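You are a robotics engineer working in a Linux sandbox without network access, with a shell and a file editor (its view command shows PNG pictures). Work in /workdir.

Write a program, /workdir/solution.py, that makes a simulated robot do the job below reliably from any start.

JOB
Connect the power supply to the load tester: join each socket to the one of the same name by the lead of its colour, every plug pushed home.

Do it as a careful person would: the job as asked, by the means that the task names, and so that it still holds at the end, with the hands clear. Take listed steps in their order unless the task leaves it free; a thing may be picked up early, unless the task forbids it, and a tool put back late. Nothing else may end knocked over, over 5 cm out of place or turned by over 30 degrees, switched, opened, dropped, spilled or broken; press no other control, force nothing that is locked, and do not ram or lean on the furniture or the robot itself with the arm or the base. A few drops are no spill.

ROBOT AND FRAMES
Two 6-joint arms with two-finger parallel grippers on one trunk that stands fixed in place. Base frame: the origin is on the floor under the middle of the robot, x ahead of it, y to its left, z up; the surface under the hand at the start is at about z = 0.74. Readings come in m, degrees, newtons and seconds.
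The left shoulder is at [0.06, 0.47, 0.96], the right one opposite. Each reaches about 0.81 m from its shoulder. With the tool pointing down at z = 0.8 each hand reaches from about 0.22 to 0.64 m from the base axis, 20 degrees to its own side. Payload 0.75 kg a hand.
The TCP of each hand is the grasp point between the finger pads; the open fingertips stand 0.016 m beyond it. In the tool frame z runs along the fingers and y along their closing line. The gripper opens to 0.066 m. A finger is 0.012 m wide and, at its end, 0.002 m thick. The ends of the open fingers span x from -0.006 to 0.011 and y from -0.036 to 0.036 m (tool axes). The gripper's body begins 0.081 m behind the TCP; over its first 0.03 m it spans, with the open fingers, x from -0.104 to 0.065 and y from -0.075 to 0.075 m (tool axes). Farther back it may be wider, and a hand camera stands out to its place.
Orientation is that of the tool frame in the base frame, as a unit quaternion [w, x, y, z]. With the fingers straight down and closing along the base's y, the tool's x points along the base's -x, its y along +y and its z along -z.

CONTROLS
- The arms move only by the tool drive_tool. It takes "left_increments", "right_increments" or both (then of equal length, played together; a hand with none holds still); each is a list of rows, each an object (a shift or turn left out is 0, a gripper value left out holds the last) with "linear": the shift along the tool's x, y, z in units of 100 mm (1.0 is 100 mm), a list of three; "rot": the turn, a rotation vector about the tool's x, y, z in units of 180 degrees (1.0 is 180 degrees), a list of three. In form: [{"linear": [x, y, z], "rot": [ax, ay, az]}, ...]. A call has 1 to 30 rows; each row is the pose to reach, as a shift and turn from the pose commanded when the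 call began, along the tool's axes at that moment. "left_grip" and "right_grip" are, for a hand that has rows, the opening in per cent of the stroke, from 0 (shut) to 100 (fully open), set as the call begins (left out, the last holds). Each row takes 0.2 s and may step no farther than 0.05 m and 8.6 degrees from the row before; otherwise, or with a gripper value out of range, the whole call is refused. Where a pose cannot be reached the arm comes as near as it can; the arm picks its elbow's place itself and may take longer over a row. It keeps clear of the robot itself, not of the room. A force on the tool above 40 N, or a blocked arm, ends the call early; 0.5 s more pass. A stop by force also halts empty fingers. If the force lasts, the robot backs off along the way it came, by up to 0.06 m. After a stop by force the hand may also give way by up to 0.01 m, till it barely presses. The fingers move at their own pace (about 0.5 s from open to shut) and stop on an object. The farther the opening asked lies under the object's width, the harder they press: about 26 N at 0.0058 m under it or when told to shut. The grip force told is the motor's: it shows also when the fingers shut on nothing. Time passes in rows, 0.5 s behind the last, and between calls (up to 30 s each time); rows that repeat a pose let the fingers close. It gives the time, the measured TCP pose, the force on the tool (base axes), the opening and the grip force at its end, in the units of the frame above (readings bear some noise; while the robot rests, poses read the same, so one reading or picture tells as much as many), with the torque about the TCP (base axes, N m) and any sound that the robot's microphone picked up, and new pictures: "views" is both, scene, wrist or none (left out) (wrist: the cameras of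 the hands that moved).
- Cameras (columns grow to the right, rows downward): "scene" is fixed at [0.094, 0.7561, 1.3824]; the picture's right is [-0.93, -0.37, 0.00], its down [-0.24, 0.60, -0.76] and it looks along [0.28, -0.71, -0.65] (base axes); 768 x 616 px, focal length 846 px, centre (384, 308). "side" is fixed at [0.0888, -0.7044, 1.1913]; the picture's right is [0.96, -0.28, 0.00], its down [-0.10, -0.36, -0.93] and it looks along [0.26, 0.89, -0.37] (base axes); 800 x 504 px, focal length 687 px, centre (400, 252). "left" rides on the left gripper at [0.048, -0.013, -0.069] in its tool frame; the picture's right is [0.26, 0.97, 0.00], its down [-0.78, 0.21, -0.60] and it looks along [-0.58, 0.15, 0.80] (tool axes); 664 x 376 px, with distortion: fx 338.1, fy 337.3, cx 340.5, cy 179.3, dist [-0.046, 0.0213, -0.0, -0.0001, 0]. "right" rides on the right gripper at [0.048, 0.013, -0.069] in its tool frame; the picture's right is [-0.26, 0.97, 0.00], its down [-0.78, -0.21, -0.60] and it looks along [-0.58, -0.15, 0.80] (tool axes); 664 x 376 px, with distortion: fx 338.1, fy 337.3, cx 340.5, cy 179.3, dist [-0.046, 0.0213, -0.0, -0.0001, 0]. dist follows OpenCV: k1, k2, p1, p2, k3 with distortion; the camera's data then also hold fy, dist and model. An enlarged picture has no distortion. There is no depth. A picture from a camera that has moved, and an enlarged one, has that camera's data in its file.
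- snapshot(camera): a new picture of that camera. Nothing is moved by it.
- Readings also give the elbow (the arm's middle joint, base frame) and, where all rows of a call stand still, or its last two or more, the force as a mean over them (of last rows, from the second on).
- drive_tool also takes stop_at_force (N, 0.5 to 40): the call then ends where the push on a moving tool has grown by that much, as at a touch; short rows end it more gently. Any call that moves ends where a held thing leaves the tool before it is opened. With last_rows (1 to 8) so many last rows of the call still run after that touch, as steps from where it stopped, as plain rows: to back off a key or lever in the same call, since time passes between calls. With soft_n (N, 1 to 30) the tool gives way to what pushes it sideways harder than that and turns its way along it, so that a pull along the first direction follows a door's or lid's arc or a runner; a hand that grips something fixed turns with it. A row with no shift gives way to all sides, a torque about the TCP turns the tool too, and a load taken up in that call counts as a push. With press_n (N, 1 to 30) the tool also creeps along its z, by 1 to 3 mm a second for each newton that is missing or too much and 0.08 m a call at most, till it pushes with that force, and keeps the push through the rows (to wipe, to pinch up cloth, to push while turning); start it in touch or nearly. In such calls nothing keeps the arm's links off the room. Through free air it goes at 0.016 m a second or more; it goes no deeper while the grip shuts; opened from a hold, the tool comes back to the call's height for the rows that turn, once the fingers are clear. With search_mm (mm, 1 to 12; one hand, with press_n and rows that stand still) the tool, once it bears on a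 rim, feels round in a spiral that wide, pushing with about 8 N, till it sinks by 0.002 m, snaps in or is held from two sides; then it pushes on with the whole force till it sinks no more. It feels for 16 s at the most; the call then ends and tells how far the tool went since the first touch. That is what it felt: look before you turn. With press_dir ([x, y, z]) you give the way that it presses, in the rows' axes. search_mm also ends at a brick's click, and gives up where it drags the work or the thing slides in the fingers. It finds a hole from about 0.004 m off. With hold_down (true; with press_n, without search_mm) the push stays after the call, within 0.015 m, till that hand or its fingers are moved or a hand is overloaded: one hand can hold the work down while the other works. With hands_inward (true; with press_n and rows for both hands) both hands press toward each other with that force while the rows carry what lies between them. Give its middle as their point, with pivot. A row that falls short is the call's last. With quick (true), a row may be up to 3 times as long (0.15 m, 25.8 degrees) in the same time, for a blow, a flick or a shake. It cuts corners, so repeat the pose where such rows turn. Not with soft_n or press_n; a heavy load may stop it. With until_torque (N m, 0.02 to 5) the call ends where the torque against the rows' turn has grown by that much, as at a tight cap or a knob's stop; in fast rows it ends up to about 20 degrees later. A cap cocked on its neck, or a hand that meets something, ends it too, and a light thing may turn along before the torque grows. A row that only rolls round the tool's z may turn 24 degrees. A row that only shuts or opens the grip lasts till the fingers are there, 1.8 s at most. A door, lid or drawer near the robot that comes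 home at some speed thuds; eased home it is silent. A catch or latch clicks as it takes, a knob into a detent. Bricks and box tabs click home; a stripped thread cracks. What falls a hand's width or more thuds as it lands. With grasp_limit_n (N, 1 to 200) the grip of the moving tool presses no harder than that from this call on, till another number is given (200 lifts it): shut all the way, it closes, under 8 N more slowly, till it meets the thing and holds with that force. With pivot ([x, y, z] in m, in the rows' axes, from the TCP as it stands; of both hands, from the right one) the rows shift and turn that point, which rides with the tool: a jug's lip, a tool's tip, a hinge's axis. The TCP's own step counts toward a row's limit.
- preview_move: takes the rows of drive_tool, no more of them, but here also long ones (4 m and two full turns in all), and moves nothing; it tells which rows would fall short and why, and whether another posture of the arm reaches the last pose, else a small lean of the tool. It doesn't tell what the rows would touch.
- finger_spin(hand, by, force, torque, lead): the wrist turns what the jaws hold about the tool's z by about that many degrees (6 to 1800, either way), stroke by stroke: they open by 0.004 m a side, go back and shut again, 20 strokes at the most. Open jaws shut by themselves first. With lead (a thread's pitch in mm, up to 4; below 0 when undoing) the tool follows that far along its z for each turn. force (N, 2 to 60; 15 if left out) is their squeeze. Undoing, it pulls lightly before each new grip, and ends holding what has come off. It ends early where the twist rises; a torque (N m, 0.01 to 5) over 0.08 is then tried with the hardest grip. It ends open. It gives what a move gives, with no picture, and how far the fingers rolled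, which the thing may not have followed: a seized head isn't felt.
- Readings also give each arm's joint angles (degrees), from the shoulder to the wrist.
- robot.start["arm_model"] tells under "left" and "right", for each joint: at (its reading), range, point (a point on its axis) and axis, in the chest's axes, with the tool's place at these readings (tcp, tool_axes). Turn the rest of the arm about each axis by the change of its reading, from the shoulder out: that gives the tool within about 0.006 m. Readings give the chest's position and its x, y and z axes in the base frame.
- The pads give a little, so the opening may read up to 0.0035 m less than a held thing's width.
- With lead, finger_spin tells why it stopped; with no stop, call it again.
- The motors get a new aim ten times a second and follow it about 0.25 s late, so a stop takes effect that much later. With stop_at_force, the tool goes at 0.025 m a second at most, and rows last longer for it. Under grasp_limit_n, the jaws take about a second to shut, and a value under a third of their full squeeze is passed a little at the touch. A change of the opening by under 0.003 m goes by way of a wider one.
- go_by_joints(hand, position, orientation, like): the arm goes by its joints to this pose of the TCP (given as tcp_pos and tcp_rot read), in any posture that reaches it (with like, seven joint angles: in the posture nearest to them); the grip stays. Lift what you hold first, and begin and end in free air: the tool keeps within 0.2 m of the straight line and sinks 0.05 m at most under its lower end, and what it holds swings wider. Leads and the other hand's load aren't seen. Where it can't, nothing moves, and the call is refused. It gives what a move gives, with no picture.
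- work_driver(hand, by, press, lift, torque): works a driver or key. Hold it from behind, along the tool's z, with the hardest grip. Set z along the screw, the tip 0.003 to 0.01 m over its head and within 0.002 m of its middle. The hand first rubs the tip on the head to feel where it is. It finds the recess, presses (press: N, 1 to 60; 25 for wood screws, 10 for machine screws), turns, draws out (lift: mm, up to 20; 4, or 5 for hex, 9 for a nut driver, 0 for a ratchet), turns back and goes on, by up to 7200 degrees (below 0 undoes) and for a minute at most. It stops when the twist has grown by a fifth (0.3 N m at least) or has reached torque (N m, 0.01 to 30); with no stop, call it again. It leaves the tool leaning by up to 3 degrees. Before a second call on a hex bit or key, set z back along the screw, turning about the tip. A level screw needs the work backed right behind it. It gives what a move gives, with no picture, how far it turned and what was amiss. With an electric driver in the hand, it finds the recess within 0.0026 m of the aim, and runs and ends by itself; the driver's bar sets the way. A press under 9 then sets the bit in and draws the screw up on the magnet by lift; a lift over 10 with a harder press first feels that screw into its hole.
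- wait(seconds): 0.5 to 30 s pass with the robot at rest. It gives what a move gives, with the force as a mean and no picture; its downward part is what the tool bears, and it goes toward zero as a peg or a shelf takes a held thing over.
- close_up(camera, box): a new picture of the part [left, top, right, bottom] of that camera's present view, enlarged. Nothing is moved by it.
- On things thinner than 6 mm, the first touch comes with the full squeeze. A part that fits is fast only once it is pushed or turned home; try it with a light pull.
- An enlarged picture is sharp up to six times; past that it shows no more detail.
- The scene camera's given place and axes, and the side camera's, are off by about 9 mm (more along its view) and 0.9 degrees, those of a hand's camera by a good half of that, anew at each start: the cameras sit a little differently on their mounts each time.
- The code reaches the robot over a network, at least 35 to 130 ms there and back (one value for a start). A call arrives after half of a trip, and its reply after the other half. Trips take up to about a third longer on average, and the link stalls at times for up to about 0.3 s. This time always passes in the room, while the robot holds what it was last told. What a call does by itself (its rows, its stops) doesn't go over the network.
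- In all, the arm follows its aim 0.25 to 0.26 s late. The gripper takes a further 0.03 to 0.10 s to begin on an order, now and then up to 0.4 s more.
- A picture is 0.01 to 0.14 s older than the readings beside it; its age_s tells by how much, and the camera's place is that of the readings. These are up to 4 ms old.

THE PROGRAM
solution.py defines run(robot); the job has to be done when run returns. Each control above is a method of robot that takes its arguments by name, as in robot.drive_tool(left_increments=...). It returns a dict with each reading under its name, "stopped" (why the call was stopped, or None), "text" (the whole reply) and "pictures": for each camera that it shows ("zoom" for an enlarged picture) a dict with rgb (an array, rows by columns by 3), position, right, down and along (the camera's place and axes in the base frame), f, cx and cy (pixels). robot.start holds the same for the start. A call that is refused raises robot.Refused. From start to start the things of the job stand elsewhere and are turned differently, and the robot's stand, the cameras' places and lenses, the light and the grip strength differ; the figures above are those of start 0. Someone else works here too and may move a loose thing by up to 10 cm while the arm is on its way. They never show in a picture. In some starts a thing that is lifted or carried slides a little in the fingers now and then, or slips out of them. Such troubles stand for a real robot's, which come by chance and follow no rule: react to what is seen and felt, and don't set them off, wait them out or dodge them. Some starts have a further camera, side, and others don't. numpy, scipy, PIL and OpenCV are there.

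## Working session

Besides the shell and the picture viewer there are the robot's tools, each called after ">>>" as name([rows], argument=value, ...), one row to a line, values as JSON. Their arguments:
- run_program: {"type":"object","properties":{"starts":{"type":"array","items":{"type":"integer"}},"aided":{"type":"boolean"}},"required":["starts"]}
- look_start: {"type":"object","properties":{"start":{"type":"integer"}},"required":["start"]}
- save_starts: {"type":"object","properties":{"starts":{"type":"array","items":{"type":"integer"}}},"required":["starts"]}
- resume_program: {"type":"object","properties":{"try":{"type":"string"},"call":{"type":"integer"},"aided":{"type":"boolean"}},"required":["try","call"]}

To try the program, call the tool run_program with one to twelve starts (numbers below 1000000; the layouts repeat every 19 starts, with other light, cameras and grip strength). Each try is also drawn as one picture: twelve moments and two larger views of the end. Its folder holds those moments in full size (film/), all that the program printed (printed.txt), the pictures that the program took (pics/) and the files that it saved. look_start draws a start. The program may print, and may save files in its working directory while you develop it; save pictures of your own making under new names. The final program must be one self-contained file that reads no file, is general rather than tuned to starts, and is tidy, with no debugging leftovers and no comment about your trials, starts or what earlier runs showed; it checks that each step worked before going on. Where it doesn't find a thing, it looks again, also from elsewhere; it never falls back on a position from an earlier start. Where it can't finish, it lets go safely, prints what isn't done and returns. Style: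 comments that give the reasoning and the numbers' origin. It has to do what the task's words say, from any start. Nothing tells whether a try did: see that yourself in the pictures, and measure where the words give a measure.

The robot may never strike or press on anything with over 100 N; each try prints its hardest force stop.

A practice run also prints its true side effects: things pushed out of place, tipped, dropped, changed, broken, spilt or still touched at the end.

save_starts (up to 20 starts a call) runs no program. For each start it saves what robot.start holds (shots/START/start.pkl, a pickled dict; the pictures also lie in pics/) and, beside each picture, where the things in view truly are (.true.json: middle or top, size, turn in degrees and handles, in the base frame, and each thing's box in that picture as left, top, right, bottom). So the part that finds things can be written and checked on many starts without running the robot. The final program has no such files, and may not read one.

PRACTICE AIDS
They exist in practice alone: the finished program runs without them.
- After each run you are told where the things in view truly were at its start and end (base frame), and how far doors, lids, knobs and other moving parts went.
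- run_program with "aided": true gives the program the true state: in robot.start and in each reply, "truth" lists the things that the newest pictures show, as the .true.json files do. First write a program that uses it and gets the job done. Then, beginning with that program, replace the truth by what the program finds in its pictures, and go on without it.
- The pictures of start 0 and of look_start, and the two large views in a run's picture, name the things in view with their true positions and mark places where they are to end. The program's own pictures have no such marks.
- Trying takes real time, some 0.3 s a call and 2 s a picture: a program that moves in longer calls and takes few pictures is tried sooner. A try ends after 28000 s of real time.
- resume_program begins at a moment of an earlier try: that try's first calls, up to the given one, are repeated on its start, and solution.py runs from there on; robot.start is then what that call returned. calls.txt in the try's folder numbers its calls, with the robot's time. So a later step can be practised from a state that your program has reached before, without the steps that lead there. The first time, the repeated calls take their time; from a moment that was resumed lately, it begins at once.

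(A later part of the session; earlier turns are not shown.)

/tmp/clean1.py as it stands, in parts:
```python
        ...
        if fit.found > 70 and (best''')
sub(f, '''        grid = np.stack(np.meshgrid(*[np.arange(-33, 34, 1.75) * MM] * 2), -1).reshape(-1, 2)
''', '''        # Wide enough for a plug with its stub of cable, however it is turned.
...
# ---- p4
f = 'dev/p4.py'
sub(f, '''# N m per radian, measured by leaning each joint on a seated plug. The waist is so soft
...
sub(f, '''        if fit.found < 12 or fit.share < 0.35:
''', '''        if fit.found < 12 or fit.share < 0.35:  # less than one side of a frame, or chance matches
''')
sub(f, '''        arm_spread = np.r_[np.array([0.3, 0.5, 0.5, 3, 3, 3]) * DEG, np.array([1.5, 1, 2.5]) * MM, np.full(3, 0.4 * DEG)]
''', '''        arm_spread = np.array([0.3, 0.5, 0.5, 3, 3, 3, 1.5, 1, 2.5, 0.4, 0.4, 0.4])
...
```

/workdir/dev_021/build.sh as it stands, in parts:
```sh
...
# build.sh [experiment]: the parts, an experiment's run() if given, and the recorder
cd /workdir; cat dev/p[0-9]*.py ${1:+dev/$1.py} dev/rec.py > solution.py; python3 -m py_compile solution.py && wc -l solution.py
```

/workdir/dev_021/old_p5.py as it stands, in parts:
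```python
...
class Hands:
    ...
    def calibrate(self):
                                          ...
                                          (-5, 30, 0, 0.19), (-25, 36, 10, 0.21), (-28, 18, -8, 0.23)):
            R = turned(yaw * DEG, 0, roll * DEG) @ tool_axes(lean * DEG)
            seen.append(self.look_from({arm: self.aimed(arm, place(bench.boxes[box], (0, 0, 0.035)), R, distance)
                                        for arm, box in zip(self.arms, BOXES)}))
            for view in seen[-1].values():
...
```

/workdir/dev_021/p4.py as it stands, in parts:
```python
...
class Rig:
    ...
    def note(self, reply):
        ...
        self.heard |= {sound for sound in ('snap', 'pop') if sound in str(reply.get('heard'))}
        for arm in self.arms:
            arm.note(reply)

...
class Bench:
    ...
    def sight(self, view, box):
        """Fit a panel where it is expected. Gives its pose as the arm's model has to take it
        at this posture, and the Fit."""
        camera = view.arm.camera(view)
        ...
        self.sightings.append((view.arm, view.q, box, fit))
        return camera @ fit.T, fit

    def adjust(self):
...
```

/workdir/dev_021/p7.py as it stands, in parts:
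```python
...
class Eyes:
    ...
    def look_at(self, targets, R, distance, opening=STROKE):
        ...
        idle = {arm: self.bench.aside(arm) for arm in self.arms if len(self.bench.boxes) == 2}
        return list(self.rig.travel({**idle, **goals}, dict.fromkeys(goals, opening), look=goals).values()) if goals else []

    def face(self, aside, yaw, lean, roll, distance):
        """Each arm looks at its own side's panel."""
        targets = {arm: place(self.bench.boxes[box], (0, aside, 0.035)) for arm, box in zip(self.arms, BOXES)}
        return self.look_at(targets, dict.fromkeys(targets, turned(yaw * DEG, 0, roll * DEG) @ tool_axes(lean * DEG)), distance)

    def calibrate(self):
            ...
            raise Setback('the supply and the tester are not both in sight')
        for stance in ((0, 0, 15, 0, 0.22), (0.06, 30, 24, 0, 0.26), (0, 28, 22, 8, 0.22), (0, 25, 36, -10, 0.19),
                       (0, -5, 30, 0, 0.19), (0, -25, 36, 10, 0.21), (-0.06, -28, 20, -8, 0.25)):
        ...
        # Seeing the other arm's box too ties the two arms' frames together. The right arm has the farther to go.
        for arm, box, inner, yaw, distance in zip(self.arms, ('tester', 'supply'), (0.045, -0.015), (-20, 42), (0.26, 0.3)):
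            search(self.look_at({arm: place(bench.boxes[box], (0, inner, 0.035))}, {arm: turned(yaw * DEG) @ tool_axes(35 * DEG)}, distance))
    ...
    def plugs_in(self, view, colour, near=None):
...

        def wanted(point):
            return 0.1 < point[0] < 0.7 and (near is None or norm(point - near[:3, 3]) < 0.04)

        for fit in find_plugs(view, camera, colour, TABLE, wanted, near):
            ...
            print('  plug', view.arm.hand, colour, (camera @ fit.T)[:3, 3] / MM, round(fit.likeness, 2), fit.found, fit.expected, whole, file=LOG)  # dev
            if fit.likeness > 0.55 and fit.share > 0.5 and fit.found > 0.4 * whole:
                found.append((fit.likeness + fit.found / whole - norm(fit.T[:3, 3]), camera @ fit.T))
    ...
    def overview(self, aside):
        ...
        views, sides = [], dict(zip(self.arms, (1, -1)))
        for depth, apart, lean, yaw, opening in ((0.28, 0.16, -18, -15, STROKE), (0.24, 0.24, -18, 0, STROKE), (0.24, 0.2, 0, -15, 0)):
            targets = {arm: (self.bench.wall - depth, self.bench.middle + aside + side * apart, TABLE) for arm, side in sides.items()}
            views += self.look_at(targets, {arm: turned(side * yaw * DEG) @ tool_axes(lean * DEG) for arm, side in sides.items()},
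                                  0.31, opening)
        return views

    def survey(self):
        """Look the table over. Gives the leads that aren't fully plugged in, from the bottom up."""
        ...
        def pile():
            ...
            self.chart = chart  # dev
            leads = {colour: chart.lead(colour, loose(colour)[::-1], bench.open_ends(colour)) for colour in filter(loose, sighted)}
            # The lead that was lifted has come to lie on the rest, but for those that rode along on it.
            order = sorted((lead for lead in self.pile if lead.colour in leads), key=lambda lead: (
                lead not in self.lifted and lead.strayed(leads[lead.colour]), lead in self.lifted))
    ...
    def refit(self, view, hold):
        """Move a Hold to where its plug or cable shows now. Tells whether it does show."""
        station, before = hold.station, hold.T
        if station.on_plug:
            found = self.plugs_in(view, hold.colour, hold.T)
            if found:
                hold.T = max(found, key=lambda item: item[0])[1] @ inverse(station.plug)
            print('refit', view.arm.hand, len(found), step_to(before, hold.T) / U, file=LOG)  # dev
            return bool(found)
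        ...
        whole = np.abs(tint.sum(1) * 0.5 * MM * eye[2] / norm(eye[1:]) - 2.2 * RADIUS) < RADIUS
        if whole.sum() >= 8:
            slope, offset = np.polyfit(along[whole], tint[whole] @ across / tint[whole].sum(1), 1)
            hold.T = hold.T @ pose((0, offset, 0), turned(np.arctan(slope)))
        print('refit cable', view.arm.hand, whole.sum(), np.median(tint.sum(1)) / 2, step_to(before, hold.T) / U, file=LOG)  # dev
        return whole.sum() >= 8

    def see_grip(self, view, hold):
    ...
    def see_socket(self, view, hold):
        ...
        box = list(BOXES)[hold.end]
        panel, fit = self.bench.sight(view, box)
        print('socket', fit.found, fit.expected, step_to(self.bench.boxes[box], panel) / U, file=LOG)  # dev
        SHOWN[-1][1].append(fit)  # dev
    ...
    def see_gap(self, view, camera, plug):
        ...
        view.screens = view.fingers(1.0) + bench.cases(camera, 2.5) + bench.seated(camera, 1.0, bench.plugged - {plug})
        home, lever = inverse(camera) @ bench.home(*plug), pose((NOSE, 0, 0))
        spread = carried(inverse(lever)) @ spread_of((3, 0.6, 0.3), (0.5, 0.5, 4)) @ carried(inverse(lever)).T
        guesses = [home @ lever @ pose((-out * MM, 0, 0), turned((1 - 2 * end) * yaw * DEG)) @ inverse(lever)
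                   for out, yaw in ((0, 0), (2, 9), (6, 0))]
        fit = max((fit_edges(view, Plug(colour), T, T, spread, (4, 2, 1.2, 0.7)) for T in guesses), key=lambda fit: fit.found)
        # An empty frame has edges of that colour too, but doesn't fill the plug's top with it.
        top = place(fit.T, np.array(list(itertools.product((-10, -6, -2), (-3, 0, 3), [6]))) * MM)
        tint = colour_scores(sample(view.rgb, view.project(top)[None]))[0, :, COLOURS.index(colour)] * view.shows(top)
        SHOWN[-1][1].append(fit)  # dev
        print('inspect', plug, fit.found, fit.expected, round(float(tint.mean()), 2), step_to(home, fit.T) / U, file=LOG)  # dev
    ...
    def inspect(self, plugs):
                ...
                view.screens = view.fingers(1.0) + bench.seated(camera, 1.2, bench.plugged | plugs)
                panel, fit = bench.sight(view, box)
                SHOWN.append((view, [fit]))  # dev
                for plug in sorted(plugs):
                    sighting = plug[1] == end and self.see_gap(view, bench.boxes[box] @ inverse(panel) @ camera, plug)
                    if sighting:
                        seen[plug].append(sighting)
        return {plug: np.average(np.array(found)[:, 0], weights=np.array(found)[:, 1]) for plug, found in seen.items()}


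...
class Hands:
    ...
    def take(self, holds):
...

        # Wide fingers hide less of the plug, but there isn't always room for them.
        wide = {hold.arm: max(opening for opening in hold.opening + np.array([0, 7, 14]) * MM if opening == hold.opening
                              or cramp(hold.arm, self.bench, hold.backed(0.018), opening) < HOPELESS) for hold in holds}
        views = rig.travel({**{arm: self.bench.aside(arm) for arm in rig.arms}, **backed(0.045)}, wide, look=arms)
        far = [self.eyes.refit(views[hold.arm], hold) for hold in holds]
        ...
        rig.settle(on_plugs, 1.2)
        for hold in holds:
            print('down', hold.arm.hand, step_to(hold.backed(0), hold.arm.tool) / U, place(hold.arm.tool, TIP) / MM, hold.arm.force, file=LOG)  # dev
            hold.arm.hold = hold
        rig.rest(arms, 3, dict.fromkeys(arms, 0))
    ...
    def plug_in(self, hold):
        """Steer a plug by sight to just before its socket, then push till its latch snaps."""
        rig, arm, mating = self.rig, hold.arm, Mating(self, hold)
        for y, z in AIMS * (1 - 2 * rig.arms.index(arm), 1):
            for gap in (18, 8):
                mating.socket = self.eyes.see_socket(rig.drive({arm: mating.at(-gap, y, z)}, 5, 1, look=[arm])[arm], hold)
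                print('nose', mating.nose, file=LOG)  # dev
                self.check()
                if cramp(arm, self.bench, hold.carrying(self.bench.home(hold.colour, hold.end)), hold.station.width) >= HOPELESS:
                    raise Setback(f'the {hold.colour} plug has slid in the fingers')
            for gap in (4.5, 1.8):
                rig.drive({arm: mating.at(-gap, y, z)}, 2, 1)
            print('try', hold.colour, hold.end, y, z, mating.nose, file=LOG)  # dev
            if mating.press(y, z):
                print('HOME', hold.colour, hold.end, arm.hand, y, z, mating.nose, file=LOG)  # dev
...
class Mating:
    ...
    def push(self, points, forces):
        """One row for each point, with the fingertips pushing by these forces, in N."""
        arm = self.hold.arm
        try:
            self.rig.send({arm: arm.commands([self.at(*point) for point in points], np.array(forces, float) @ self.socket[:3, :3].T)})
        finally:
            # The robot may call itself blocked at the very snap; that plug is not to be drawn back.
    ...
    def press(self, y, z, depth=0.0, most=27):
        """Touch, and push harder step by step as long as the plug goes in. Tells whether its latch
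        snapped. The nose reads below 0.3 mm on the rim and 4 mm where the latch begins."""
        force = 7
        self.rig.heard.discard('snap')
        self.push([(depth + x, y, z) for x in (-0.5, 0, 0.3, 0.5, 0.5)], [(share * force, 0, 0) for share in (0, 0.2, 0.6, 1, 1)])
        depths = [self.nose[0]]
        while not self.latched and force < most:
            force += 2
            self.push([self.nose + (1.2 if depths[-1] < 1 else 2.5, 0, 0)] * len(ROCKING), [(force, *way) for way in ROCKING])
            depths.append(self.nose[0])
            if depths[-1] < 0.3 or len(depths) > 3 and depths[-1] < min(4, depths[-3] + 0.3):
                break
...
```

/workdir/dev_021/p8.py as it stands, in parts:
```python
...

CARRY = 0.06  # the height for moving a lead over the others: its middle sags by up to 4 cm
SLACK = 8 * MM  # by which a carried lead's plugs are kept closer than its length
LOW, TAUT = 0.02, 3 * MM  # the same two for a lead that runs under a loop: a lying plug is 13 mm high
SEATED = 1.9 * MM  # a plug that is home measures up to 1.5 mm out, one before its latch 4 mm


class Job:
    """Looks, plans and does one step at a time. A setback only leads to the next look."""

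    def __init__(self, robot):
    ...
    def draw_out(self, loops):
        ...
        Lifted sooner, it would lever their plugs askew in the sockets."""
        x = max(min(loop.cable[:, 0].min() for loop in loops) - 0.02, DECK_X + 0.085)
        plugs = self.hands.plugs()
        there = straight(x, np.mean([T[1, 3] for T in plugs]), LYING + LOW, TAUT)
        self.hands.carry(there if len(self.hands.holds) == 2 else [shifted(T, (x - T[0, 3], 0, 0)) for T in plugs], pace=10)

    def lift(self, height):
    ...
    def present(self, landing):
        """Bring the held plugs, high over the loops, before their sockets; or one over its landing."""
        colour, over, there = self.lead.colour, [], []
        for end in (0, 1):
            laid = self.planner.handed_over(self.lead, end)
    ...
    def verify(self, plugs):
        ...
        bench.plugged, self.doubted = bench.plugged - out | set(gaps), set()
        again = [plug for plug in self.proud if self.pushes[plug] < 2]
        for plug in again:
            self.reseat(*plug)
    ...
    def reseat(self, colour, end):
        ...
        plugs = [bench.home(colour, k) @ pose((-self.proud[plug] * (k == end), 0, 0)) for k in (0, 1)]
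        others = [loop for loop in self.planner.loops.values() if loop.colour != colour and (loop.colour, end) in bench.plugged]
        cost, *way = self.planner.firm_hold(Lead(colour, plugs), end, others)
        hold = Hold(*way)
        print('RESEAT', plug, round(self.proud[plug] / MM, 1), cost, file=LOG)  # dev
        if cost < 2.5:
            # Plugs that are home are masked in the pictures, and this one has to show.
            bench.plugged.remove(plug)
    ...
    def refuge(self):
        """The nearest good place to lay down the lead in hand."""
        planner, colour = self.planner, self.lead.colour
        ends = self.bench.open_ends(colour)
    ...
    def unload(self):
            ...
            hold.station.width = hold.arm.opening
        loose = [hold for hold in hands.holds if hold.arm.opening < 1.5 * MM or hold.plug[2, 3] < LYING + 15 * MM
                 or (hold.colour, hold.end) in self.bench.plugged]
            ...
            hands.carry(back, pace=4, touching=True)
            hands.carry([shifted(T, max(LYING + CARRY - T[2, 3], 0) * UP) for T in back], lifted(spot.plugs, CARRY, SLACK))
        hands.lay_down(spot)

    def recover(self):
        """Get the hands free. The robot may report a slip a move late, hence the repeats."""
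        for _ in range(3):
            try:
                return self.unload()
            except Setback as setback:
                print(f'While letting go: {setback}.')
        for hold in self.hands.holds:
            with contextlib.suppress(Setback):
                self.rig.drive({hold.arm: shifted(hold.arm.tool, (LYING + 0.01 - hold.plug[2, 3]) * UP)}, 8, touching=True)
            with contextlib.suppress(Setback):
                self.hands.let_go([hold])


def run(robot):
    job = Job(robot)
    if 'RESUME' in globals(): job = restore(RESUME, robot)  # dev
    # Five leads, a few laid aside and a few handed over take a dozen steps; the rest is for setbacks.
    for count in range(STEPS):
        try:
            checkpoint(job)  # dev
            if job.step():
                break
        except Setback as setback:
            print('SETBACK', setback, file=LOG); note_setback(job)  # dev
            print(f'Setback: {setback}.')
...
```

```bash
cd /workdir && for k in 3 4 5 6 7 8; do cmp dev/p$k.py dev_021/p$k.py; done; cp dev_021/p1.py dev_021/p2.py dev/ && python3 - <<'EOF'
s = open('/tmp/clean1.py').read()
s = s.replace("sub(f, '''        grid = np.stack(np.meshgrid(*[np.arange(-33", "f = 'dev/p3.py'\nsub(f, '''        grid = np.stack(np.meshgrid(*[np.arange(-33", 1)
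open('/tmp/clean1.py', 'w').write(s)
EOF
python3 /tmp/clean1.py && cat > /tmp/clean2.py <<'EOF'
import sys; sys.path.insert(0, 'dev')
from ed import sub, span

f = 'dev/p7.py'
sub(f, '''        return list(self.rig.travel({**idle, **goals}, dict.fromkeys(goals, opening), look=goals).values()) if goals else []
''', '''        views = self.rig.travel({**idle, **goals}, dict.fromkeys(goals, opening), look=goals) if goals else {}
        return list(views.values())
''')
sub(f, '''        """Each arm looks at its own side's panel."""
''', '''        """Each arm looks at its own side's panel, with the tool turned by these degrees."""
''')
sub(f, '''        return self.look_at(targets, dict.fromkeys(targets, turned(yaw * DEG, 0, roll * DEG) @ tool_axes(lean * DEG)), distance)
''', '''        R = turned(yaw * DEG, 0, roll * DEG) @ tool_axes(lean * DEG)
        return self.look_at(targets, dict.fromkeys(targets, R), distance)
''')
sub(f, '''        for stance in ((0, 0, 15, 0, 0.22)''', '''        # The wrists' errors can only be told apart if the pictures differ in yaw, lean and roll.
        for stance in ((0, 0, 15, 0, 0.22)''')
span(f, "        for arm, box, inner, yaw, distance in zip(", "        for arm in self.arms:\n            bench.fit_fingers(arm, [first[arm]] + ", '''        for arm, box, inner, yaw, distance in ((self.arms[0], 'tester', 0.045, -20, 0.26),
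                                               (self.arms[1], 'supply', -0.015, 42, 0.3)):
            R = turned(yaw * DEG) @ tool_axes(35 * DEG)
            search(self.look_at({arm: place(bench.boxes[box], (0, inner, 0.035))}, {arm: R}, distance))
''')
sub(f, '''        def wanted(point):
            return 0.1 < point[0] < 0.7''', '''        def wanted(point):
            """Before the robot and within its reach; with `near`, within a plug's length of that."""
            return 0.1 < point[0] < 0.7''')
sub(f, '''            if fit.likeness > 0.55 and''', '''            # Crossing cables can pass for a plug in one of these respects, but not in all three.
            if fit.likeness > 0.55 and''')
span(f, "        for depth, apart, lean, yaw, opening in (", "        return views\n\n    def survey", '''        for depth, apart, lean, yaw, opening in ((0.28, 0.16, -18, -15, STROKE), (0.24, 0.24, -18, 0, STROKE),
                                                 (0.24, 0.2, 0, -15, 0)):
            x, y = self.bench.wall - depth, self.bench.middle + aside
            targets = {arm: (x, y + side * apart, TABLE) for arm, side in sides.items()}
            R = {arm: turned(side * yaw * DEG) @ tool_axes(lean * DEG) for arm, side in sides.items()}
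            views += self.look_at(targets, R, 0.31, opening)
''')
sub(f, '''            leads = {colour: chart.lead(colour, loose(colour)[::-1], bench.open_ends(colour)) for colour in filter(loose, sighted)}
''', '''            leads = {colour: chart.lead(colour, loose(colour)[::-1], bench.open_ends(colour))
                     for colour in filter(loose, sighted)}
''')
sub(f, '''        station, before = hold.station, hold.T
        if station.on_plug:
''', '''        before = hold.T  # dev
        if hold.station.on_plug:
''')
sub(f, "@ inverse(station.plug)\n", "@ inverse(hold.station.plug)\n")
sub(f, '''        if whole.sum() >= 8:
''', '''        shows = whole.sum() >= 8  # a third of the stretch is enough for a line
        if shows:
''')
sub(f, "        return whole.sum() >= 8\n", "        return shows\n")
sub(f, '''        panel, fit = self.bench.sight(view, box)
        print('socket', fit.found, fit.expected,''', '''        panel = self.bench.sight(view, box)
        fit = self.bench.fit  # dev
        print('socket', fit.found, fit.expected,''')
sub(f, '''                panel, fit = bench.sight(view, box)
                SHOWN.append((view, [fit]))  # dev
                for plug in sorted(plugs):
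                    sighting = plug[1] == end and self.see_gap(view, bench.boxes[box] @ inverse(panel) @ camera, plug)
''', '''                # The gap is measured from the panel as this same picture shows it.
                camera = bench.boxes[box] @ inverse(bench.sight(view, box)) @ camera
                SHOWN.append((view, [bench.fit]))  # dev
                for plug in sorted(plugs):
                    sighting = plug[1] == end and self.see_gap(view, camera, plug)
''')
span(f, "        home, lever = inverse(camera) @ bench.home(*plug)", "        # An empty frame has edges", '''        home, lever = inverse(camera) @ bench.home(*plug), pose((NOSE, 0, 0))
        about_nose = carried(inverse(lever))
        spread = about_nose @ spread_of((3, 0.6, 0.3), (0.5, 0.5, 4)) @ about_nose.T
        # Home, askew, and stopped by the latch.
        guesses = [home @ lever @ pose((-out * MM, 0, 0), turned((1 - 2 * end) * yaw * DEG)) @ inverse(lever)
                   for out, yaw in ((0, 0), (2, 9), (6, 0))]
        fit = max((fit_edges(view, Plug(colour), T, T, spread, (4, 2, 1.2, 0.7)) for T in guesses),
                  key=lambda fit: fit.found)
''')
sub(f, '''        return {plug: np.average(np.array(found)[:, 0], weights=np.array(found)[:, 1]) for plug, found in seen.items()}
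''', '''        return {plug: np.average([gap for gap, _ in found], weights=[points for _, points in found])
                for plug, found in seen.items()}
''')
sub(f, '''        # Wide fingers hide less of the plug, but there isn't always room for them.
        wide = {hold.arm: max(opening for opening in hold.opening + np.array([0, 7, 14]) * MM if opening == hold.opening
                              or cramp(hold.arm, self.bench, hold.backed(0.018), opening) < HOPELESS) for hold in holds}
''', '''        def widest(hold):
            """Wide fingers hide less of the plug, but there isn't always room for them."""
            return next((opening for opening in hold.opening + np.array([14, 7]) * MM
                         if cramp(hold.arm, self.bench, hold.backed(0.018), opening) < HOPELESS), hold.opening)

        # 45 mm back the fingertips clear any heap of leads, 15 to 18 mm back a plug that lies flat.
        wide = {hold.arm: widest(hold) for hold in holds}
''')
sub(f, '''        for hold in holds:
            print('down', hold.arm.hand, step_to(hold.backed(0), hold.arm.tool) / U, place(hold.arm.tool, TIP) / MM, hold.arm.force, file=LOG)  # dev
''', '''        for hold in holds:
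            print('down', hold.arm.hand, step_to(hold.backed(0), hold.arm.tool) / U, place(hold.arm.tool, TIP) / MM, hold.arm.force, file=LOG)  # dev
''')
span(f, "        rig, arm, mating = self.rig, hold.arm, Mating(self, hold)", "            for gap in (4.5, 1.8):", '''        rig, arm, mating = self.rig, hold.arm, Mating(self, hold)
        home = self.bench.home(hold.colour, hold.end)
        for y, z in AIMS * (1 - 2 * rig.arms.index(arm), 1):
            # Gaps in mm. Nearer than 8, the plug hides its socket's frame.
            for gap in (18, 8):
                views = rig.drive({arm: mating.at(-gap, y, z)}, 5, 1, look=[arm])
                mating.socket = self.eyes.see_socket(views[arm], hold)
                print('nose', mating.nose, file=LOG)  # dev
                self.check()
                if cramp(arm, self.bench, hold.carrying(home), hold.station.width) >= HOPELESS:
                    raise Setback(f'the {hold.colour} plug has slid in the fingers')
''')
sub(f, '''        arm = self.hold.arm
        try:
            self.rig.send({arm: arm.commands([self.at(*point) for point in points], np.array(forces, float) @ self.socket[:3, :3].T)})
''', '''        arm, pushes = self.hold.arm, np.array(forces, float) @ self.socket[:3, :3].T
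        try:
            self.rig.send({arm: arm.commands([self.at(*point) for point in points], pushes)})
''')
sub(f, '''        snapped. The nose reads below 0.3 mm on the rim and 4 mm where the latch begins."""
        force = 7
''', '''        snapped. The nose reads below 0.3 mm on the rim and 4 mm where the latch begins. The push
        sets out gently, in case it is on the rim, and stays well under the robot's own stop at 40 N."""
        force = 7
''')
sub(f, '''        self.push([(depth + x, y, z) for x in (-0.5, 0, 0.3, 0.5, 0.5)], [(share * force, 0, 0) for share in (0, 0.2, 0.6, 1, 1)])
''', '''        self.push([(depth + x, y, z) for x in (-0.5, 0, 0.3, 0.5, 0.5)],
                  [(share * force, 0, 0) for share in (0, 0.2, 0.6, 1, 1)])
''')
sub(f, '''            self.push([self.nose + (1.2 if depths[-1] < 1 else 2.5, 0, 0)] * len(ROCKING), [(force, *way) for way in ROCKING])
''', '''            ahead = self.nose + (1.2 if depths[-1] < 1 else 2.5, 0, 0)
            self.push([ahead] * len(ROCKING), [(force, *way) for way in ROCKING])
''')
sub(f, '''            if depths[-1] < 0.3 or len(depths) > 3''', '''            # Still on the rim, or jammed short of the latch for two pushes: more force won't help.
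            if depths[-1] < 0.3 or len(depths) > 3''')

f = 'dev/p4.py'
sub(f, '''        at this posture, and the Fit."""''', '''        at this posture."""''')
sub(f, '''        if fit.found < 12 or fit.share < 0.35:  # less than one side of a frame, or chance matches
            return self.boxes[box], fit
''', '''        self.fit = fit  # dev
        if fit.found < 12 or fit.share < 0.35:  # less than one side of a frame, or chance matches
            return self.boxes[box]
''')
sub(f, "        return camera @ fit.T, fit\n", "        return camera @ fit.T\n")

f = 'dev/p8.py'
span(f, "CARRY = 0.06", "\n\nclass Job", '''CARRY = 0.06              # the height for moving a lead over the others: its middle sags by up to 4 cm
SLACK = 8 * MM            # by which a carried lead's plugs are kept closer than its length
LOW, TAUT = 0.02, 3 * MM  # the same two for a lead that runs under a loop: a lying plug is 13 mm high
SEATED = 1.9 * MM         # a plug that is home measures up to 1.5 mm out, one before its latch 4 mm
STEPS = 40                # five leads, a few laid aside and a few handed over take a dozen; the rest is for setbacks
''')
sub(f, '''        self.hands.carry(there if len(self.hands.holds) == 2 else [shifted(T, (x - T[0, 3], 0, 0)) for T in plugs], pace=10)
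''', '''        if len(self.hands.holds) == 1:
            there = [shifted(T, (x - T[0, 3], 0, 0)) for T in plugs]
        self.hands.carry(there, pace=10)
''')
sub(f, '''        x = max(min(loop.cable''', '''        # 2 cm past the loops, or as far as the deck leaves room for the gripper's rail.
        x = max(min(loop.cable''')
sub(f, '''        """Bring the held plugs, high over the loops, before their sockets; or one over its landing."""
''', '''        """Bring the held plugs, high over the loops, before their sockets; or one over its landing.
        They come down 35 mm before the panels, so that a nose that is off can't catch on a box."""
''')
sub(f, '''        again = [plug for plug in self.proud if self.pushes[plug] < 2]
''', '''        again = [plug for plug in self.proud if self.pushes[plug] < 2]  # what two pushes don't mend is reported
''')
sub(f, '''        others = [loop for loop in self.planner.loops.values() if loop.colour != colour and (loop.colour, end) in bench.plugged]
''', '''        others = [loop for loop in self.planner.loops.values()
                  if loop.colour != colour and (loop.colour, end) in bench.plugged]
''')
sub(f, '''        if cost < 2.5:
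''', '''        if cost < 2.5:  # at that cost a finger would come down on another plug
''')
sub(f, '''        """The nearest good place to lay down the lead in hand."""
''', '''        """The nearest good place to lay down the lead in hand. A way of 12 cm counts as much as a shift."""
''')
sub(f, '''        loose = [hold for hold in hands.holds if hold.arm.opening''', '''        # A hand can just open if it is empty, or its plug is all but on the table or latched.
        loose = [hold for hold in hands.holds if hold.arm.opening''')
sub(f, '''            hands.carry([shifted(T, max(LYING + CARRY - T[2, 3], 0) * UP) for T in back], lifted(spot.plugs, CARRY, SLACK))
''', '''            up = [shifted(T, max(LYING + CARRY - T[2, 3], 0) * UP) for T in back]
            hands.carry(up, lifted(spot.plugs, CARRY, SLACK))
''')
span(f, "    def recover(self):", None, '''    def recover(self):
        """Get the hands free. The robot may report a slip a move late, hence the repeats.
        In the last resort a plug is lowered where it is."""
        for _ in range(3):
            try:
                return self.unload()
            except TROUBLES as trouble:
                print(f'While letting go: {trouble}.')
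        for hold in self.hands.holds:
            down = shifted(hold.arm.tool, (LYING + 0.01 - hold.plug[2, 3]) * UP)
            with contextlib.suppress(*TROUBLES):
                self.rig.drive({hold.arm: down}, 8, touching=True)
            with contextlib.suppress(*TROUBLES):
                self.hands.let_go([hold])

    def finish(self):
        """Take the hands clear, and say how things stand."""
        with contextlib.suppress(*TROUBLES):
            self.rig.travel({arm: self.bench.aside(arm) if self.planner else arm.raised(arm.tool) for arm in self.arms})
        missing = [f'{colour} at the {box}' for colour in COLOURS for end, box in enumerate(BOXES)
                   if (colour, end) not in self.bench.plugged - set(self.proud)]
        print('Not pushed home: ' + ', '.join(missing) if missing else 'All ten plugs are home.')


def run(robot):
    job = Job(robot)
    if 'RESUME' in globals(): job = restore(RESUME, robot)  # dev
    for _ in range(STEPS):
        try:
            checkpoint(job)  # dev
            if job.step():
                break
        except TROUBLES as trouble:
            print('SETBACK', trouble if isinstance(trouble, Setback) else traceback.format_exc(), file=LOG); note_setback(job)  # dev
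            print(f'Setback: {trouble}.')
            job.recover()
    job.finish()
    note_end(job)  # dev
''')
sub(f, "\n\nclass Job:", '''# A picture that makes no sense can break a fit. That is a setback like any other: no hand may be left loaded.
TROUBLES = (Setback, ArithmeticError, LookupError, TypeError, ValueError, np.linalg.LinAlgError, cv2.error)


class Job:''')
sub('dev/rec.py', "STEPS = 28\n", "")
EOF
python3 /tmp/clean2.py && bash dev/final.sh v/fin.py && awk 'length > 120 {print FILENAME": "FNR": "$0}' v/fin.py; sed -n 1,16p dev/p8.py
```

```text
2134 v/fin.py


# ---------------------------------------------------------------- the job

CARRY = 0.06              # the height for moving a lead over the others: its middle sags by up to 4 cm
SLACK = 8 * MM            # by which a carried lead's plugs are kept closer than its length
LOW, TAUT = 0.02, 3 * MM  # the same two for a lead that runs under a loop: a lying plug is 13 mm high
SEATED = 1.9 * MM         # a plug that is home measures up to 1.5 mm out, one before its latch 4 mm
STEPS = 40                # five leads, a few laid aside and a few handed over take a dozen; the rest is for setbacks
# A picture that makes no sense can break a fit. That is a setback like any other: no hand may be left loaded.
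TROUBLES = (Setback, ArithmeticError, LookupError, TypeError, ValueError, np.linalg.LinAlgError, cv2.error)


class Job:
    """Looks, plans and does one step at a time. A setback only leads to the next look."""
```

```bash
cd /workdir && cat > dev/lint.py <<'EOF'
import ast, sys, builtins, collections, symtable, re
src = open(sys.argv[1]).read(); tree = ast.parse(src)
loads = collections.Counter(n.id for n in ast.walk(tree) if isinstance(n, ast.Name) and isinstance(n.ctx, ast.Load))
aload = collections.Counter(n.attr for n in ast.walk(tree) if isinstance(n, ast.Attribute) and isinstance(n.ctx, ast.Load))
astore = {n.attr for n in ast.walk(tree) if isinstance(n, ast.Attribute) and isinstance(n.ctx, ast.Store)}
top = symtable.symtable(src, 'x', 'exec')
G = {s.get_name() for s in top.get_symbols() if s.is_assigned() or s.is_imported() or s.is_namespace()}
print('unused globals', [g for g in G if not loads[g] and g != 'run'])
print('attrs never read', [a for a in astore if not aload[a]])
print('methods never used', [f.name for c in ast.walk(tree) if isinstance(c, ast.ClassDef) for f in c.body if isinstance(f, ast.FunctionDef) and not aload[f.name] and not f.name.startswith('__')])
def walk(t):
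    for s in t.get_symbols():
        if s.is_global() and s.is_referenced() and s.get_name() not in G and not hasattr(builtins, s.get_name()): print('UNDEFINED', t.get_name(), s.get_name())
    for c in t.get_children(): walk(c)
walk(top)
for f in ast.walk(tree):
    if isinstance(f, ast.FunctionDef):
        L = {n.id for n in ast.walk(f) if isinstance(n, ast.Name) and isinstance(n.ctx, ast.Load)}
        S = {n.id for n in ast.walk(f) if isinstance(n, ast.Name) and isinstance(n.ctx, ast.Store)} | {a.arg for a in f.args.args}
        u = S - L - {'_', 'self'}
        if u: print('unused in', f.name, u)
for k, l in enumerate(src.splitlines(), 1):
    if re.search(r'\b(trial|tries|try\b(?!:)|debug|runs?\b|starts?\b|earlier)', l) and ('#' in l or '"""' in l): print(k, l.strip())
EOF
python3 dev/lint.py v/fin.py
cat > dev/same.py <<'EOF'
import sys, numpy as np; sys.path.insert(0, 'dev')
import replay
def flat(x):
    if isinstance(x, dict): return [v for k in sorted(x) for v in flat(x[k])]
    if isinstance(x, (list, tuple)): return [v for y in x for v in flat(y)]
    return [float(x)] if not isinstance(x, str) else []
class R(replay.Replay):
    worst = 0
    def __getattr__(self, name):
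        f = replay.Replay.__getattr__(self, name)
        def call(**kw):
            if self.k + 1 < len(self.calls):
                a, b = flat(kw), flat(self.calls[self.k + 1][1])
                d = np.abs(np.array(a) - b).max(initial=0) if len(a) == len(b) else 9
                if d > 1e-3 and self.worst <= 1e-3: print('first difference at', self.k + 1, d)
                self.worst = max(self.worst, d)
            return f(**kw)
        return call
for d in sys.argv[2:]:
    G = {'__name__': 'sol'}; exec(compile(open(sys.argv[1]).read(), 'sol', 'exec'), G)
    r = R('runs/' + d)
    try: G['run'](r)
    except replay.Over: print('over')
    print(d, r.k, 'of', len(r.calls) - 1, 'worst', r.worst, flush=True)
EOF
export OMP_NUM_THREADS=1 OPENBLAS_NUM_THREADS=1
(timeout 550 python3 dev/same.py v/fin.py 021_start20 021_start26 > /tmp/s1.txt 2>&1 &
timeout 550 python3 dev/same.py v/fin.py 021_start24 021_start29 > /tmp/s2.txt 2>&1; wait); cat /tmp/s1.txt /tmp/s2.txt
```

```text
unused globals []
attrs never read ['expected', 'force']
methods never used []
unused in edges {'eye'}
109 """One arm's kinematics, from the model that the robot gives at the start."""
1337 """A station's own cost, and what other leads and earlier misses add to it. One miss
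1907 LOW, TAUT = 0.02, 3 * MM  # the same two for a lead that runs under a loop: a lying plug is 13 mm high
All ten plugs are home.
021_start20 309 of 309 worst 0
All ten plugs are home.
021_start24 282 of 282 worst 0
```

```bash
cd /workdir; cat /tmp/s1.txt /tmp/s2.txt; pgrep -af same.py; grep -n "\.force\b\|\.expected\b" dev/p*.py | cut -c1-170; wc -l solution.py v/fin.py
```

```text
All ten plugs are home.
021_start20 309 of 309 worst 0
All ten plugs are home.
021_start24 282 of 282 worst 0
dev/p2.py:272:        self.found, self.expected, self.share = found, expected, found / max(expected, 1)
dev/p4.py:48:        self.force = np.array(reply.get(self.hand + '_mean force', reply[self.hand + '_force']))
dev/p7.py:91:            print('  plug', view.arm.hand, colour, (camera @ fit.T)[:3, 3] / MM, round(fit.likeness, 2), fit.found, fit.expected, whole, file=LOG)  # dev
dev/p7.py:183:        print('held', arm.hand, best.found, best.expected, step_to(prior, best.T) / U, 'tip', place(inverse(arm.mount @ best.T), TIP) / MM, 'lean', round(np
dev/p7.py:196:        print('socket', fit.found, fit.expected, step_to(self.bench.boxes[box], panel) / U, file=LOG)  # dev
dev/p7.py:218:        print('inspect', plug, fit.found, fit.expected, round(float(tint.mean()), 2), step_to(home, fit.T) / U, file=LOG)  # dev
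dev/p7.py:301:            print('down', hold.arm.hand, step_to(hold.backed(0), hold.arm.tool) / U, place(hold.arm.tool, TIP) / MM, hold.arm.force, file=LOG)  # dev
dev/p7.py:394:        print('push', np.array(forces[-1]), self.nose, arm.force, self.latched, file=LOG)  # dev
  2193 solution.py
  2134 v/fin.py
  4327 total
```

```bash
cd /workdir && python3 - <<'EOF'
import sys; sys.path.insert(0, 'dev')
from ed import sub
sub('dev/p2.py', "        self.found, self.expected, self.share = found, expected, found / max(expected, 1)\n",
 "        self.found, self.share = found, found / max(expected, 1)\n        self.expected = expected  # dev\n")
sub('dev/p4.py', "reply[self.hand + '_force']))\n", "reply[self.hand + '_force']))  # dev\n")
sub('dev/p6.py', "what other leads and earlier misses add to it. One miss\n        may be chance;", "what other leads and failed holds add to it. One miss\n        may be chance;")
EOF
bash dev/final.sh && python3 dev/lint.py solution.py && grep -cE "LOG|SHOWN|truth|open\(|# dev" solution.py; rm -rf dev_022; cp -r dev dev_022; cp solution.py v/final_022.py
```

```text
2133 solution.py
unused globals []
attrs never read []
methods never used []
unused in edges {'eye'}
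109 """One arm's kinematics, from the model that the robot gives at the start."""
1906 LOW, TAUT = 0.02, 3 * MM  # the same two for a lead that runs under a loop: a lying plug is 13 mm high
0
```

>>> run_program(starts=[38,41,42,43,45,51])

```text
start 38: the program ran to its end; ended at 975 s after 380 calls; force stops 0; side effects: none; picture: runs/022_start38/film.png
truly, at the start (base frame, m): orange test lead middle [0.228, 0.101, 0.744]; orange block plug middle [0.236, 0.322, 0.746], turned -2.0 degrees; orange block plug middle [0.22, -0.12, 0.746], turned 178.0 degrees; blue test lead middle [0.322, 0.131, 0.744]; blue block plug middle [0.37, 0.347, 0.746], turned -13.0 degrees; blue block plug middle [0.274, -0.084, 0.746], turned 167.0 degrees; red test lead middle [0.341, 0.032, 0.746]; red block plug middle [0.312, 0.251, 0.747], turned 11.0 degrees; red block plug middle [0.354, -0.188, 0.746], turned -178.0 degrees; yellow test lead middle [0.451, 0.016, 0.744]; yellow block plug middle [0.458, 0.237, 0.746], turned -1.0 degrees; yellow block plug middle [0.432, -0.204, 0.746], turned 172.0 degrees; green test lead middle [0.44, 0.098, 0.746]; green block plug middle [0.43, 0.319, 0.746], turned 0.0 degrees; green block plug middle [0.458, -0.122, 0.747], turned -175.0 degrees
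truly, at the end (base frame, m): orange test lead middle [0.351, 0.182, 0.76]; orange block plug middle [0.457, 0.291, 0.766], turned -90.0 degrees; orange block plug middle [0.457, 0.073, 0.769], turned -90.0 degrees; blue test lead middle [0.362, 0.104, 0.753]; blue block plug middle [0.457, 0.239, 0.766], turned -90.0 degrees; blue block plug middle [0.457, -0.031, 0.768], turned -90.0 degrees; red test lead middle [0.378, 0.033, 0.759]; red block plug middle [0.457, 0.193, 0.766], turned -89.0 degrees; red block plug middle [0.457, -0.127, 0.768], turned -90.0 degrees; yellow test lead middle [0.356, 0.139, 0.774]; yellow block plug middle [0.457, 0.259, 0.802], turned -90.0 degrees; yellow block plug middle [0.457, 0.017, 0.768], turned -90.0 degrees; green test lead middle [0.369, 0.07, 0.77]; green block plug middle [0.457, 0.215, 0.802], turned -89.0 degrees; green block plug middle [0.457, -0.077, 0.768], turned -90.0 degrees; one key cap middle [0.5, 0.538, 0.754], turned -90.0 degrees
Setback: stopped in row 3 (left hand): the arm was blocked; the commanded pose is now the measured one.
All ten plugs are home.

start 41: the program ran to its end; ended at 1993 s after 458 calls; force stops 0; side effects: none; picture: runs/022_start41/film.png
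truly, at the start (base frame, m): orange test lead middle [0.222, -0.028, 0.744]; orange block plug middle [0.231, 0.193, 0.746], turned -3.0 degrees; orange block plug middle [0.215, -0.249, 0.746], turned 175.0 degrees; blue test lead middle [0.258, 0.063, 0.746]; blue block plug middle [0.31, 0.277, 0.746], turned -9.0 degrees; blue block plug middle [0.19, -0.147, 0.747], turned 161.0 degrees; red test lead middle [0.397, 0.137, 0.744]; red block plug middle [0.465, 0.347, 0.746], turned -16.0 degrees; red block plug middle [0.333, -0.074, 0.746], turned 167.0 degrees; yellow test lead middle [0.408, 0.035, 0.746]; yellow block plug middle [0.334, 0.243, 0.747], turned 24.0 degrees; yellow block plug middle [0.452, -0.18, 0.746], turned -174.0 degrees; green test lead middle [0.374, -0.026, 0.744]; green block plug middle [0.443, 0.182, 0.746], turned -24.0 degrees; green block plug middle [0.34, -0.243, 0.746], turned 176.0 degrees
truly, at the end (base frame, m): orange test lead middle [0.222, -0.028, 0.744]; orange block plug middle [0.231, 0.193, 0.746], turned -3.0 degrees; orange block plug middle [0.215, -0.249, 0.746], turned 175.0 degrees; blue test lead middle [0.362, 0.054, 0.753]; blue block plug middle [0.457, 0.189, 0.766], turned -90.0 degrees; blue block plug middle [0.457, -0.081, 0.768], turned -90.0 degrees; red test lead middle [0.377, -0.018, 0.761]; red block plug middle [0.457, 0.143, 0.766], turned -88.0 degrees; red block plug middle [0.457, -0.177, 0.768], turned -90.0 degrees; yellow test lead middle [0.261, 0.085, 0.744]; yellow block plug middle [0.26, 0.306, 0.746], turned 0.0 degrees; yellow block plug middle [0.262, -0.136, 0.746], turned -180.0 degrees; green test lead middle [0.401, 0.021, 0.744]; green block plug middle [0.449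, 0.236, 0.746], turned -17.0 degrees; green block plug middle [0.382, -0.198, 0.746], turned 180.0 degrees; one key cap middle [0.5, 0.488, 0.754], turned -90.0 degrees
Setback: the green lead is not where it was.
Setback: the green lead is not where it was.
Setback: the green lead is not where it was.
Setback: the green lead is not where it was.
Setback: the green lead is not where it was.
Setback: the green lead is not where it was.
Setback: the green lead is not where it was.
Setback: the green lead is not where it was.
Setback: the green lead is not where it was.
Setback: the green lead is not where it was.
Setback: the green lead is not where it was.
Setback: the green lead is not where it was.
Setback: the green lead is not where it was.
Setback: the green lead is not where it was.
Setback: the green lead is not where it was.
Setback: the green lead is not where it was.
Setback: the green lead is not where it was.
Setback: the green lead is not where it was.
Setback: the green lead is not where it was.
Setback: the green lead is not where it was.
Setback: the green lead is not where it was.
Setback: the green lead is not where it was.
Setback: there is no way to take hold of the green lead.
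Setback: there is no way to take hold of the green lead.
Setback: there is no way to take hold of the green lead.
Setback: there is no way to take hold of the green lead.
Setback: there is no way to take hold of the green lead.
Setback: there is no way to take hold of the green lead.
Setback: there is no way to take hold of the green lead.
Setback: there is no way to take hold of the green lead.
Setback: there is no way to take hold of the green lead.
Setback: there is no way to take hold of the green lead.
Not pushed home: orange at the supply, orange at the tester, yellow at the supply, yellow at the tester, green at the supply, green at the tester

start 42: the program ran to its end; ended at 880 s after 348 calls; force stops 0; side effects: none; picture: runs/022_start42/film.png
truly, at the start (base frame, m): orange test lead middle [0.266, 0.095, 0.744]; orange block plug middle [0.265, 0.316, 0.746], turned 0.0 degrees; orange block plug middle [0.266, -0.126, 0.746], turned -180.0 degrees; blue test lead middle [0.409, 0.131, 0.744]; blue block plug middle [0.49, 0.336, 0.746], turned -21.0 degrees; blue block plug middle [0.318, -0.07, 0.746], turned 153.0 degrees; red test lead middle [0.374, 0.004, 0.746]; red block plug middle [0.365, 0.224, 0.746], turned 1.0 degrees; red block plug middle [0.397, -0.216, 0.746], turned -171.0 degrees; yellow test lead middle [0.476, 0.123, 0.748]; yellow block plug middle [0.419, 0.336, 0.747], turned 18.0 degrees; yellow block plug middle [0.508, -0.094, 0.747], turned -177.0 degrees; green test lead middle [0.486, 0.031, 0.744]; green block plug middle [0.487, 0.251, 0.746], turned 6.0 degrees; green block plug middle [0.459, -0.188, 0.746], turned 171.0 degrees
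truly, at the end (base frame, m): orange test lead middle [0.401, 0.132, 0.755]; orange block plug middle [0.507, 0.241, 0.767], turned -90.0 degrees; orange block plug middle [0.507, 0.023, 0.768], turned -90.0 degrees; blue test lead middle [0.411, 0.054, 0.759]; blue block plug middle [0.507, 0.189, 0.766], turned -90.0 degrees; blue block plug middle [0.507, -0.081, 0.768], turned -90.0 degrees; red test lead middle [0.427, -0.017, 0.756]; red block plug middle [0.507, 0.143, 0.766], turned -89.0 degrees; red block plug middle [0.507, -0.177, 0.768], turned -91.0 degrees; yellow test lead middle [0.406, 0.089, 0.773]; yellow block plug middle [0.507, 0.209, 0.802], turned -90.0 degrees; yellow block plug middle [0.507, -0.033, 0.768], turned -90.0 degrees; green test lead middle [0.418, 0.019, 0.774]; green block plug middle [0.507, 0.165, 0.802], turned -90.0 degrees; green block plug middle [0.507, -0.127, 0.768], turned -90.0 degrees; one key cap middle [0.55, 0.488, 0.754], turned -90.0 degrees
All ten plugs are home.

start 43: the program ran to its end; ended at 979 s after 381 calls; force stops 0; side effects: none; picture: runs/022_start43/film.png
truly, at the start (base frame, m): orange test lead middle [0.229, 0.082, 0.744]; orange block plug middle [0.232, 0.303, 0.746], turned -1.0 degrees; orange block plug middle [0.226, -0.138, 0.746], turned 179.0 degrees; blue test lead middle [0.3, 0.12, 0.744]; blue block plug middle [0.318, 0.34, 0.746], turned -4.0 degrees; blue block plug middle [0.275, -0.1, 0.746], turned 171.0 degrees; red test lead middle [0.309, -0.015, 0.744]; red block plug middle [0.333, 0.205, 0.746], turned -7.0 degrees; red block plug middle [0.278, -0.233, 0.746], turned 169.0 degrees; yellow test lead middle [0.379, 0.108,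 0.744]; yellow block plug middle [0.406, 0.328, 0.746], turned -7.0 degrees; yellow block plug middle [0.352, -0.111, 0.746], turned 173.0 degrees; green test lead middle [0.425, 0.031, 0.744]; green block plug middle [0.436, 0.252, 0.746], turned -3.0 degrees; green block plug middle [0.413, -0.19, 0.746], turned 177.0 degrees
truly, at the end (base frame, m): orange test lead middle [0.351, 0.131, 0.761]; orange block plug middle [0.457, 0.241, 0.767], turned -90.0 degrees; orange block plug middle [0.457, 0.023, 0.768], turned -90.0 degrees; blue test lead middle [0.362, 0.054, 0.754]; blue block plug middle [0.457, 0.189, 0.766], turned -90.0 degrees; blue block plug middle [0.457, -0.081, 0.768], turned -90.0 degrees; red test lead middle [0.378, -0.017, 0.756]; red block plug middle [0.457, 0.143, 0.766], turned -90.0 degrees; red block plug middle [0.457, -0.177, 0.768], turned -91.0 degrees; yellow test lead middle [0.356, 0.089, 0.775]; yellow block plug middle [0.457, 0.209, 0.802], turned -90.0 degrees; yellow block plug middle [0.457, -0.033, 0.768], turned -90.0 degrees; green test lead middle [0.369, 0.02, 0.769]; green block plug middle [0.457, 0.165, 0.802], turned -90.0 degrees; green block plug middle [0.457, -0.127, 0.768], turned -91.0 degrees; one key cap middle [0.5, 0.488, 0.754], turned -90.0 degrees
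Setback: the left hand has no proper hold on the red lead.
Setback: the right hand has no proper hold on the yellow lead.
Setback: the left hand has no proper hold on the blue lead.
Setback: stopped in row 8 (left hand): the held thing left the tool; the commanded pose is now the measured one.
Setback: stopped in row 7 (left hand): the held thing left the tool; the commanded pose is now the measured one.
All ten plugs are home.

start 45: the program ran to its end; ended at 958 s after 358 calls; force stops 0; side effects: none; picture: runs/022_start45/film.png
truly, at the start (base frame, m): orange test lead middle [0.273, 0.11, 0.744]; orange block plug middle [0.278, 0.331, 0.746], turned -1.0 degrees; orange block plug middle [0.269, -0.111, 0.746], turned 179.0 degrees; blue test lead middle [0.366, 0.192, 0.744]; blue block plug middle [0.38, 0.412, 0.746], turned -7.0 degrees; blue block plug middle [0.36, -0.029, 0.746], turned 177.0 degrees; red test lead middle [0.406, 0.072, 0.744]; red block plug middle [0.44, 0.289, 0.751], turned -15.0 degrees; red block plug middle [0.407, -0.148, 0.746], turned -175.0 degrees; yellow test lead middle [0.427, 0.19, 0.744]; yellow block plug middle [0.438, 0.411, 0.746], turned -3.0 degrees; yellow block plug middle [0.418, -0.03, 0.746], turned 179.0 degrees; green test lead middle [0.495, 0.094, 0.744]; green block plug middle [0.486, 0.315, 0.746], turned 2.0 degrees; green block plug middle [0.504, -0.127, 0.746], turned -178.0 degrees
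truly, at the end (base frame, m): orange test lead middle [0.401, 0.232, 0.755]; orange block plug middle [0.507, 0.341, 0.766], turned -90.0 degrees; orange block plug middle [0.507, 0.123, 0.769], turned -90.0 degrees; blue test lead middle [0.411, 0.154, 0.754]; blue block plug middle [0.507, 0.289, 0.766], turned -90.0 degrees; blue block plug middle [0.507, 0.019, 0.768], turned -90.0 degrees; red test lead middle [0.427, 0.082, 0.756]; red block plug middle [0.507, 0.243, 0.766], turned -88.0 degrees; red block plug middle [0.507, -0.077, 0.768], turned -90.0 degrees; yellow test lead middle [0.406, 0.189, 0.771]; yellow block plug middle [0.507, 0.309, 0.802], turned -90.0 degrees; yellow block plug middle [0.507, 0.067, 0.768], turned -90.0 degrees; green test lead middle [0.418, 0.12, 0.773]; green block plug middle [0.507, 0.265, 0.802], turned -90.0 degrees; green block plug middle [0.507, -0.026, 0.768], turned -91.0 degrees; one key cap middle [0.55, 0.588, 0.754], turned -90.0 degrees
Setback: the left hand has no proper hold on the red lead.
Setback: the yellow lead is not where it was.
Setback: the yellow lead is not where it was.
All ten plugs are home.

start 51: the program ran to its end; ended at 1589 s after 592 calls; force stops 0; side effects: none; picture: runs/022_start51/film.png
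truly, at the start (base frame, m): orange test lead middle [0.247, -0.085, 0.744]; orange block plug middle [0.258, 0.136, 0.746], turned -3.0 degrees; orange block plug middle [0.236, -0.306, 0.746], turned 177.0 degrees; blue test lead middle [0.408, 0.026, 0.747]; blue block plug middle [0.37, 0.243, 0.746], turned 8.0 degrees; blue block plug middle [0.454, -0.191, 0.747], turned -167.0 degrees; red test lead middle [0.346, -0.059, 0.744]; red block plug middle [0.335, 0.162, 0.746], turned 4.0 degrees; red block plug middle [0.363, -0.279, 0.746], turned -174.0 degrees; yellow test lead middle [0.428, 0.067, 0.744]; yellow block plug middle [0.476, 0.282, 0.746], turned -10.0 degrees; yellow block plug middle [0.375, -0.148, 0.746], turned 167.0 degrees; green test lead middle [0.419, -0.05, 0.746]; green block plug middle [0.367, 0.162, 0.747], turned 111.0 degrees; green block plug middle [0.425, -0.269, 0.747], turned -92.0 degrees
truly, at the end (base frame, m): orange test lead middle [0.354, 0.071, 0.754]; orange block plug middle [0.457, 0.191, 0.765], turned -90.0 degrees; orange block plug middle [0.457, -0.027, 0.768], turned -90.0 degrees; blue test lead middle [0.362, 0.013, 0.763]; blue block plug middle [0.456, 0.138, 0.766], turned -87.0 degrees; blue block plug middle [0.456, -0.129, 0.768], turned -96.0 degrees; red test lead middle [0.372, -0.073, 0.765]; red block plug middle [0.455, 0.09, 0.766], turned -80.0 degrees; red block plug middle [0.457, -0.227, 0.768], turned -90.0 degrees; yellow test lead middle [0.356, 0.038, 0.77]; yellow block plug middle [0.457, 0.159, 0.802], turned -89.0 degrees; yellow block plug middle [0.457, -0.082, 0.768], turned -90.0 degrees; green test lead middle [0.365, -0.027, 0.773]; green block plug middle [0.457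, 0.114, 0.802], turned 93.0 degrees; green block plug middle [0.457, -0.176, 0.768], turned 87.0 degrees; nine key cap middle [0.5, 0.522, 0.754], turned -90.0 degrees
Setback: the left hand has no proper hold on the green lead.
Setback: stopped in row 7 (left hand): the held thing left the tool; the commanded pose is now the measured one.
Setback: stopped in row 4 (right hand): the held thing left the tool; the commanded pose is now the measured one.
Setback: something holds the left hand back.
Setback: something holds the left hand back.
Setback: stopped in row 8 (right hand): the held thing left the tool; the commanded pose is now the measured one.
Not pushed home: red at the supply
```

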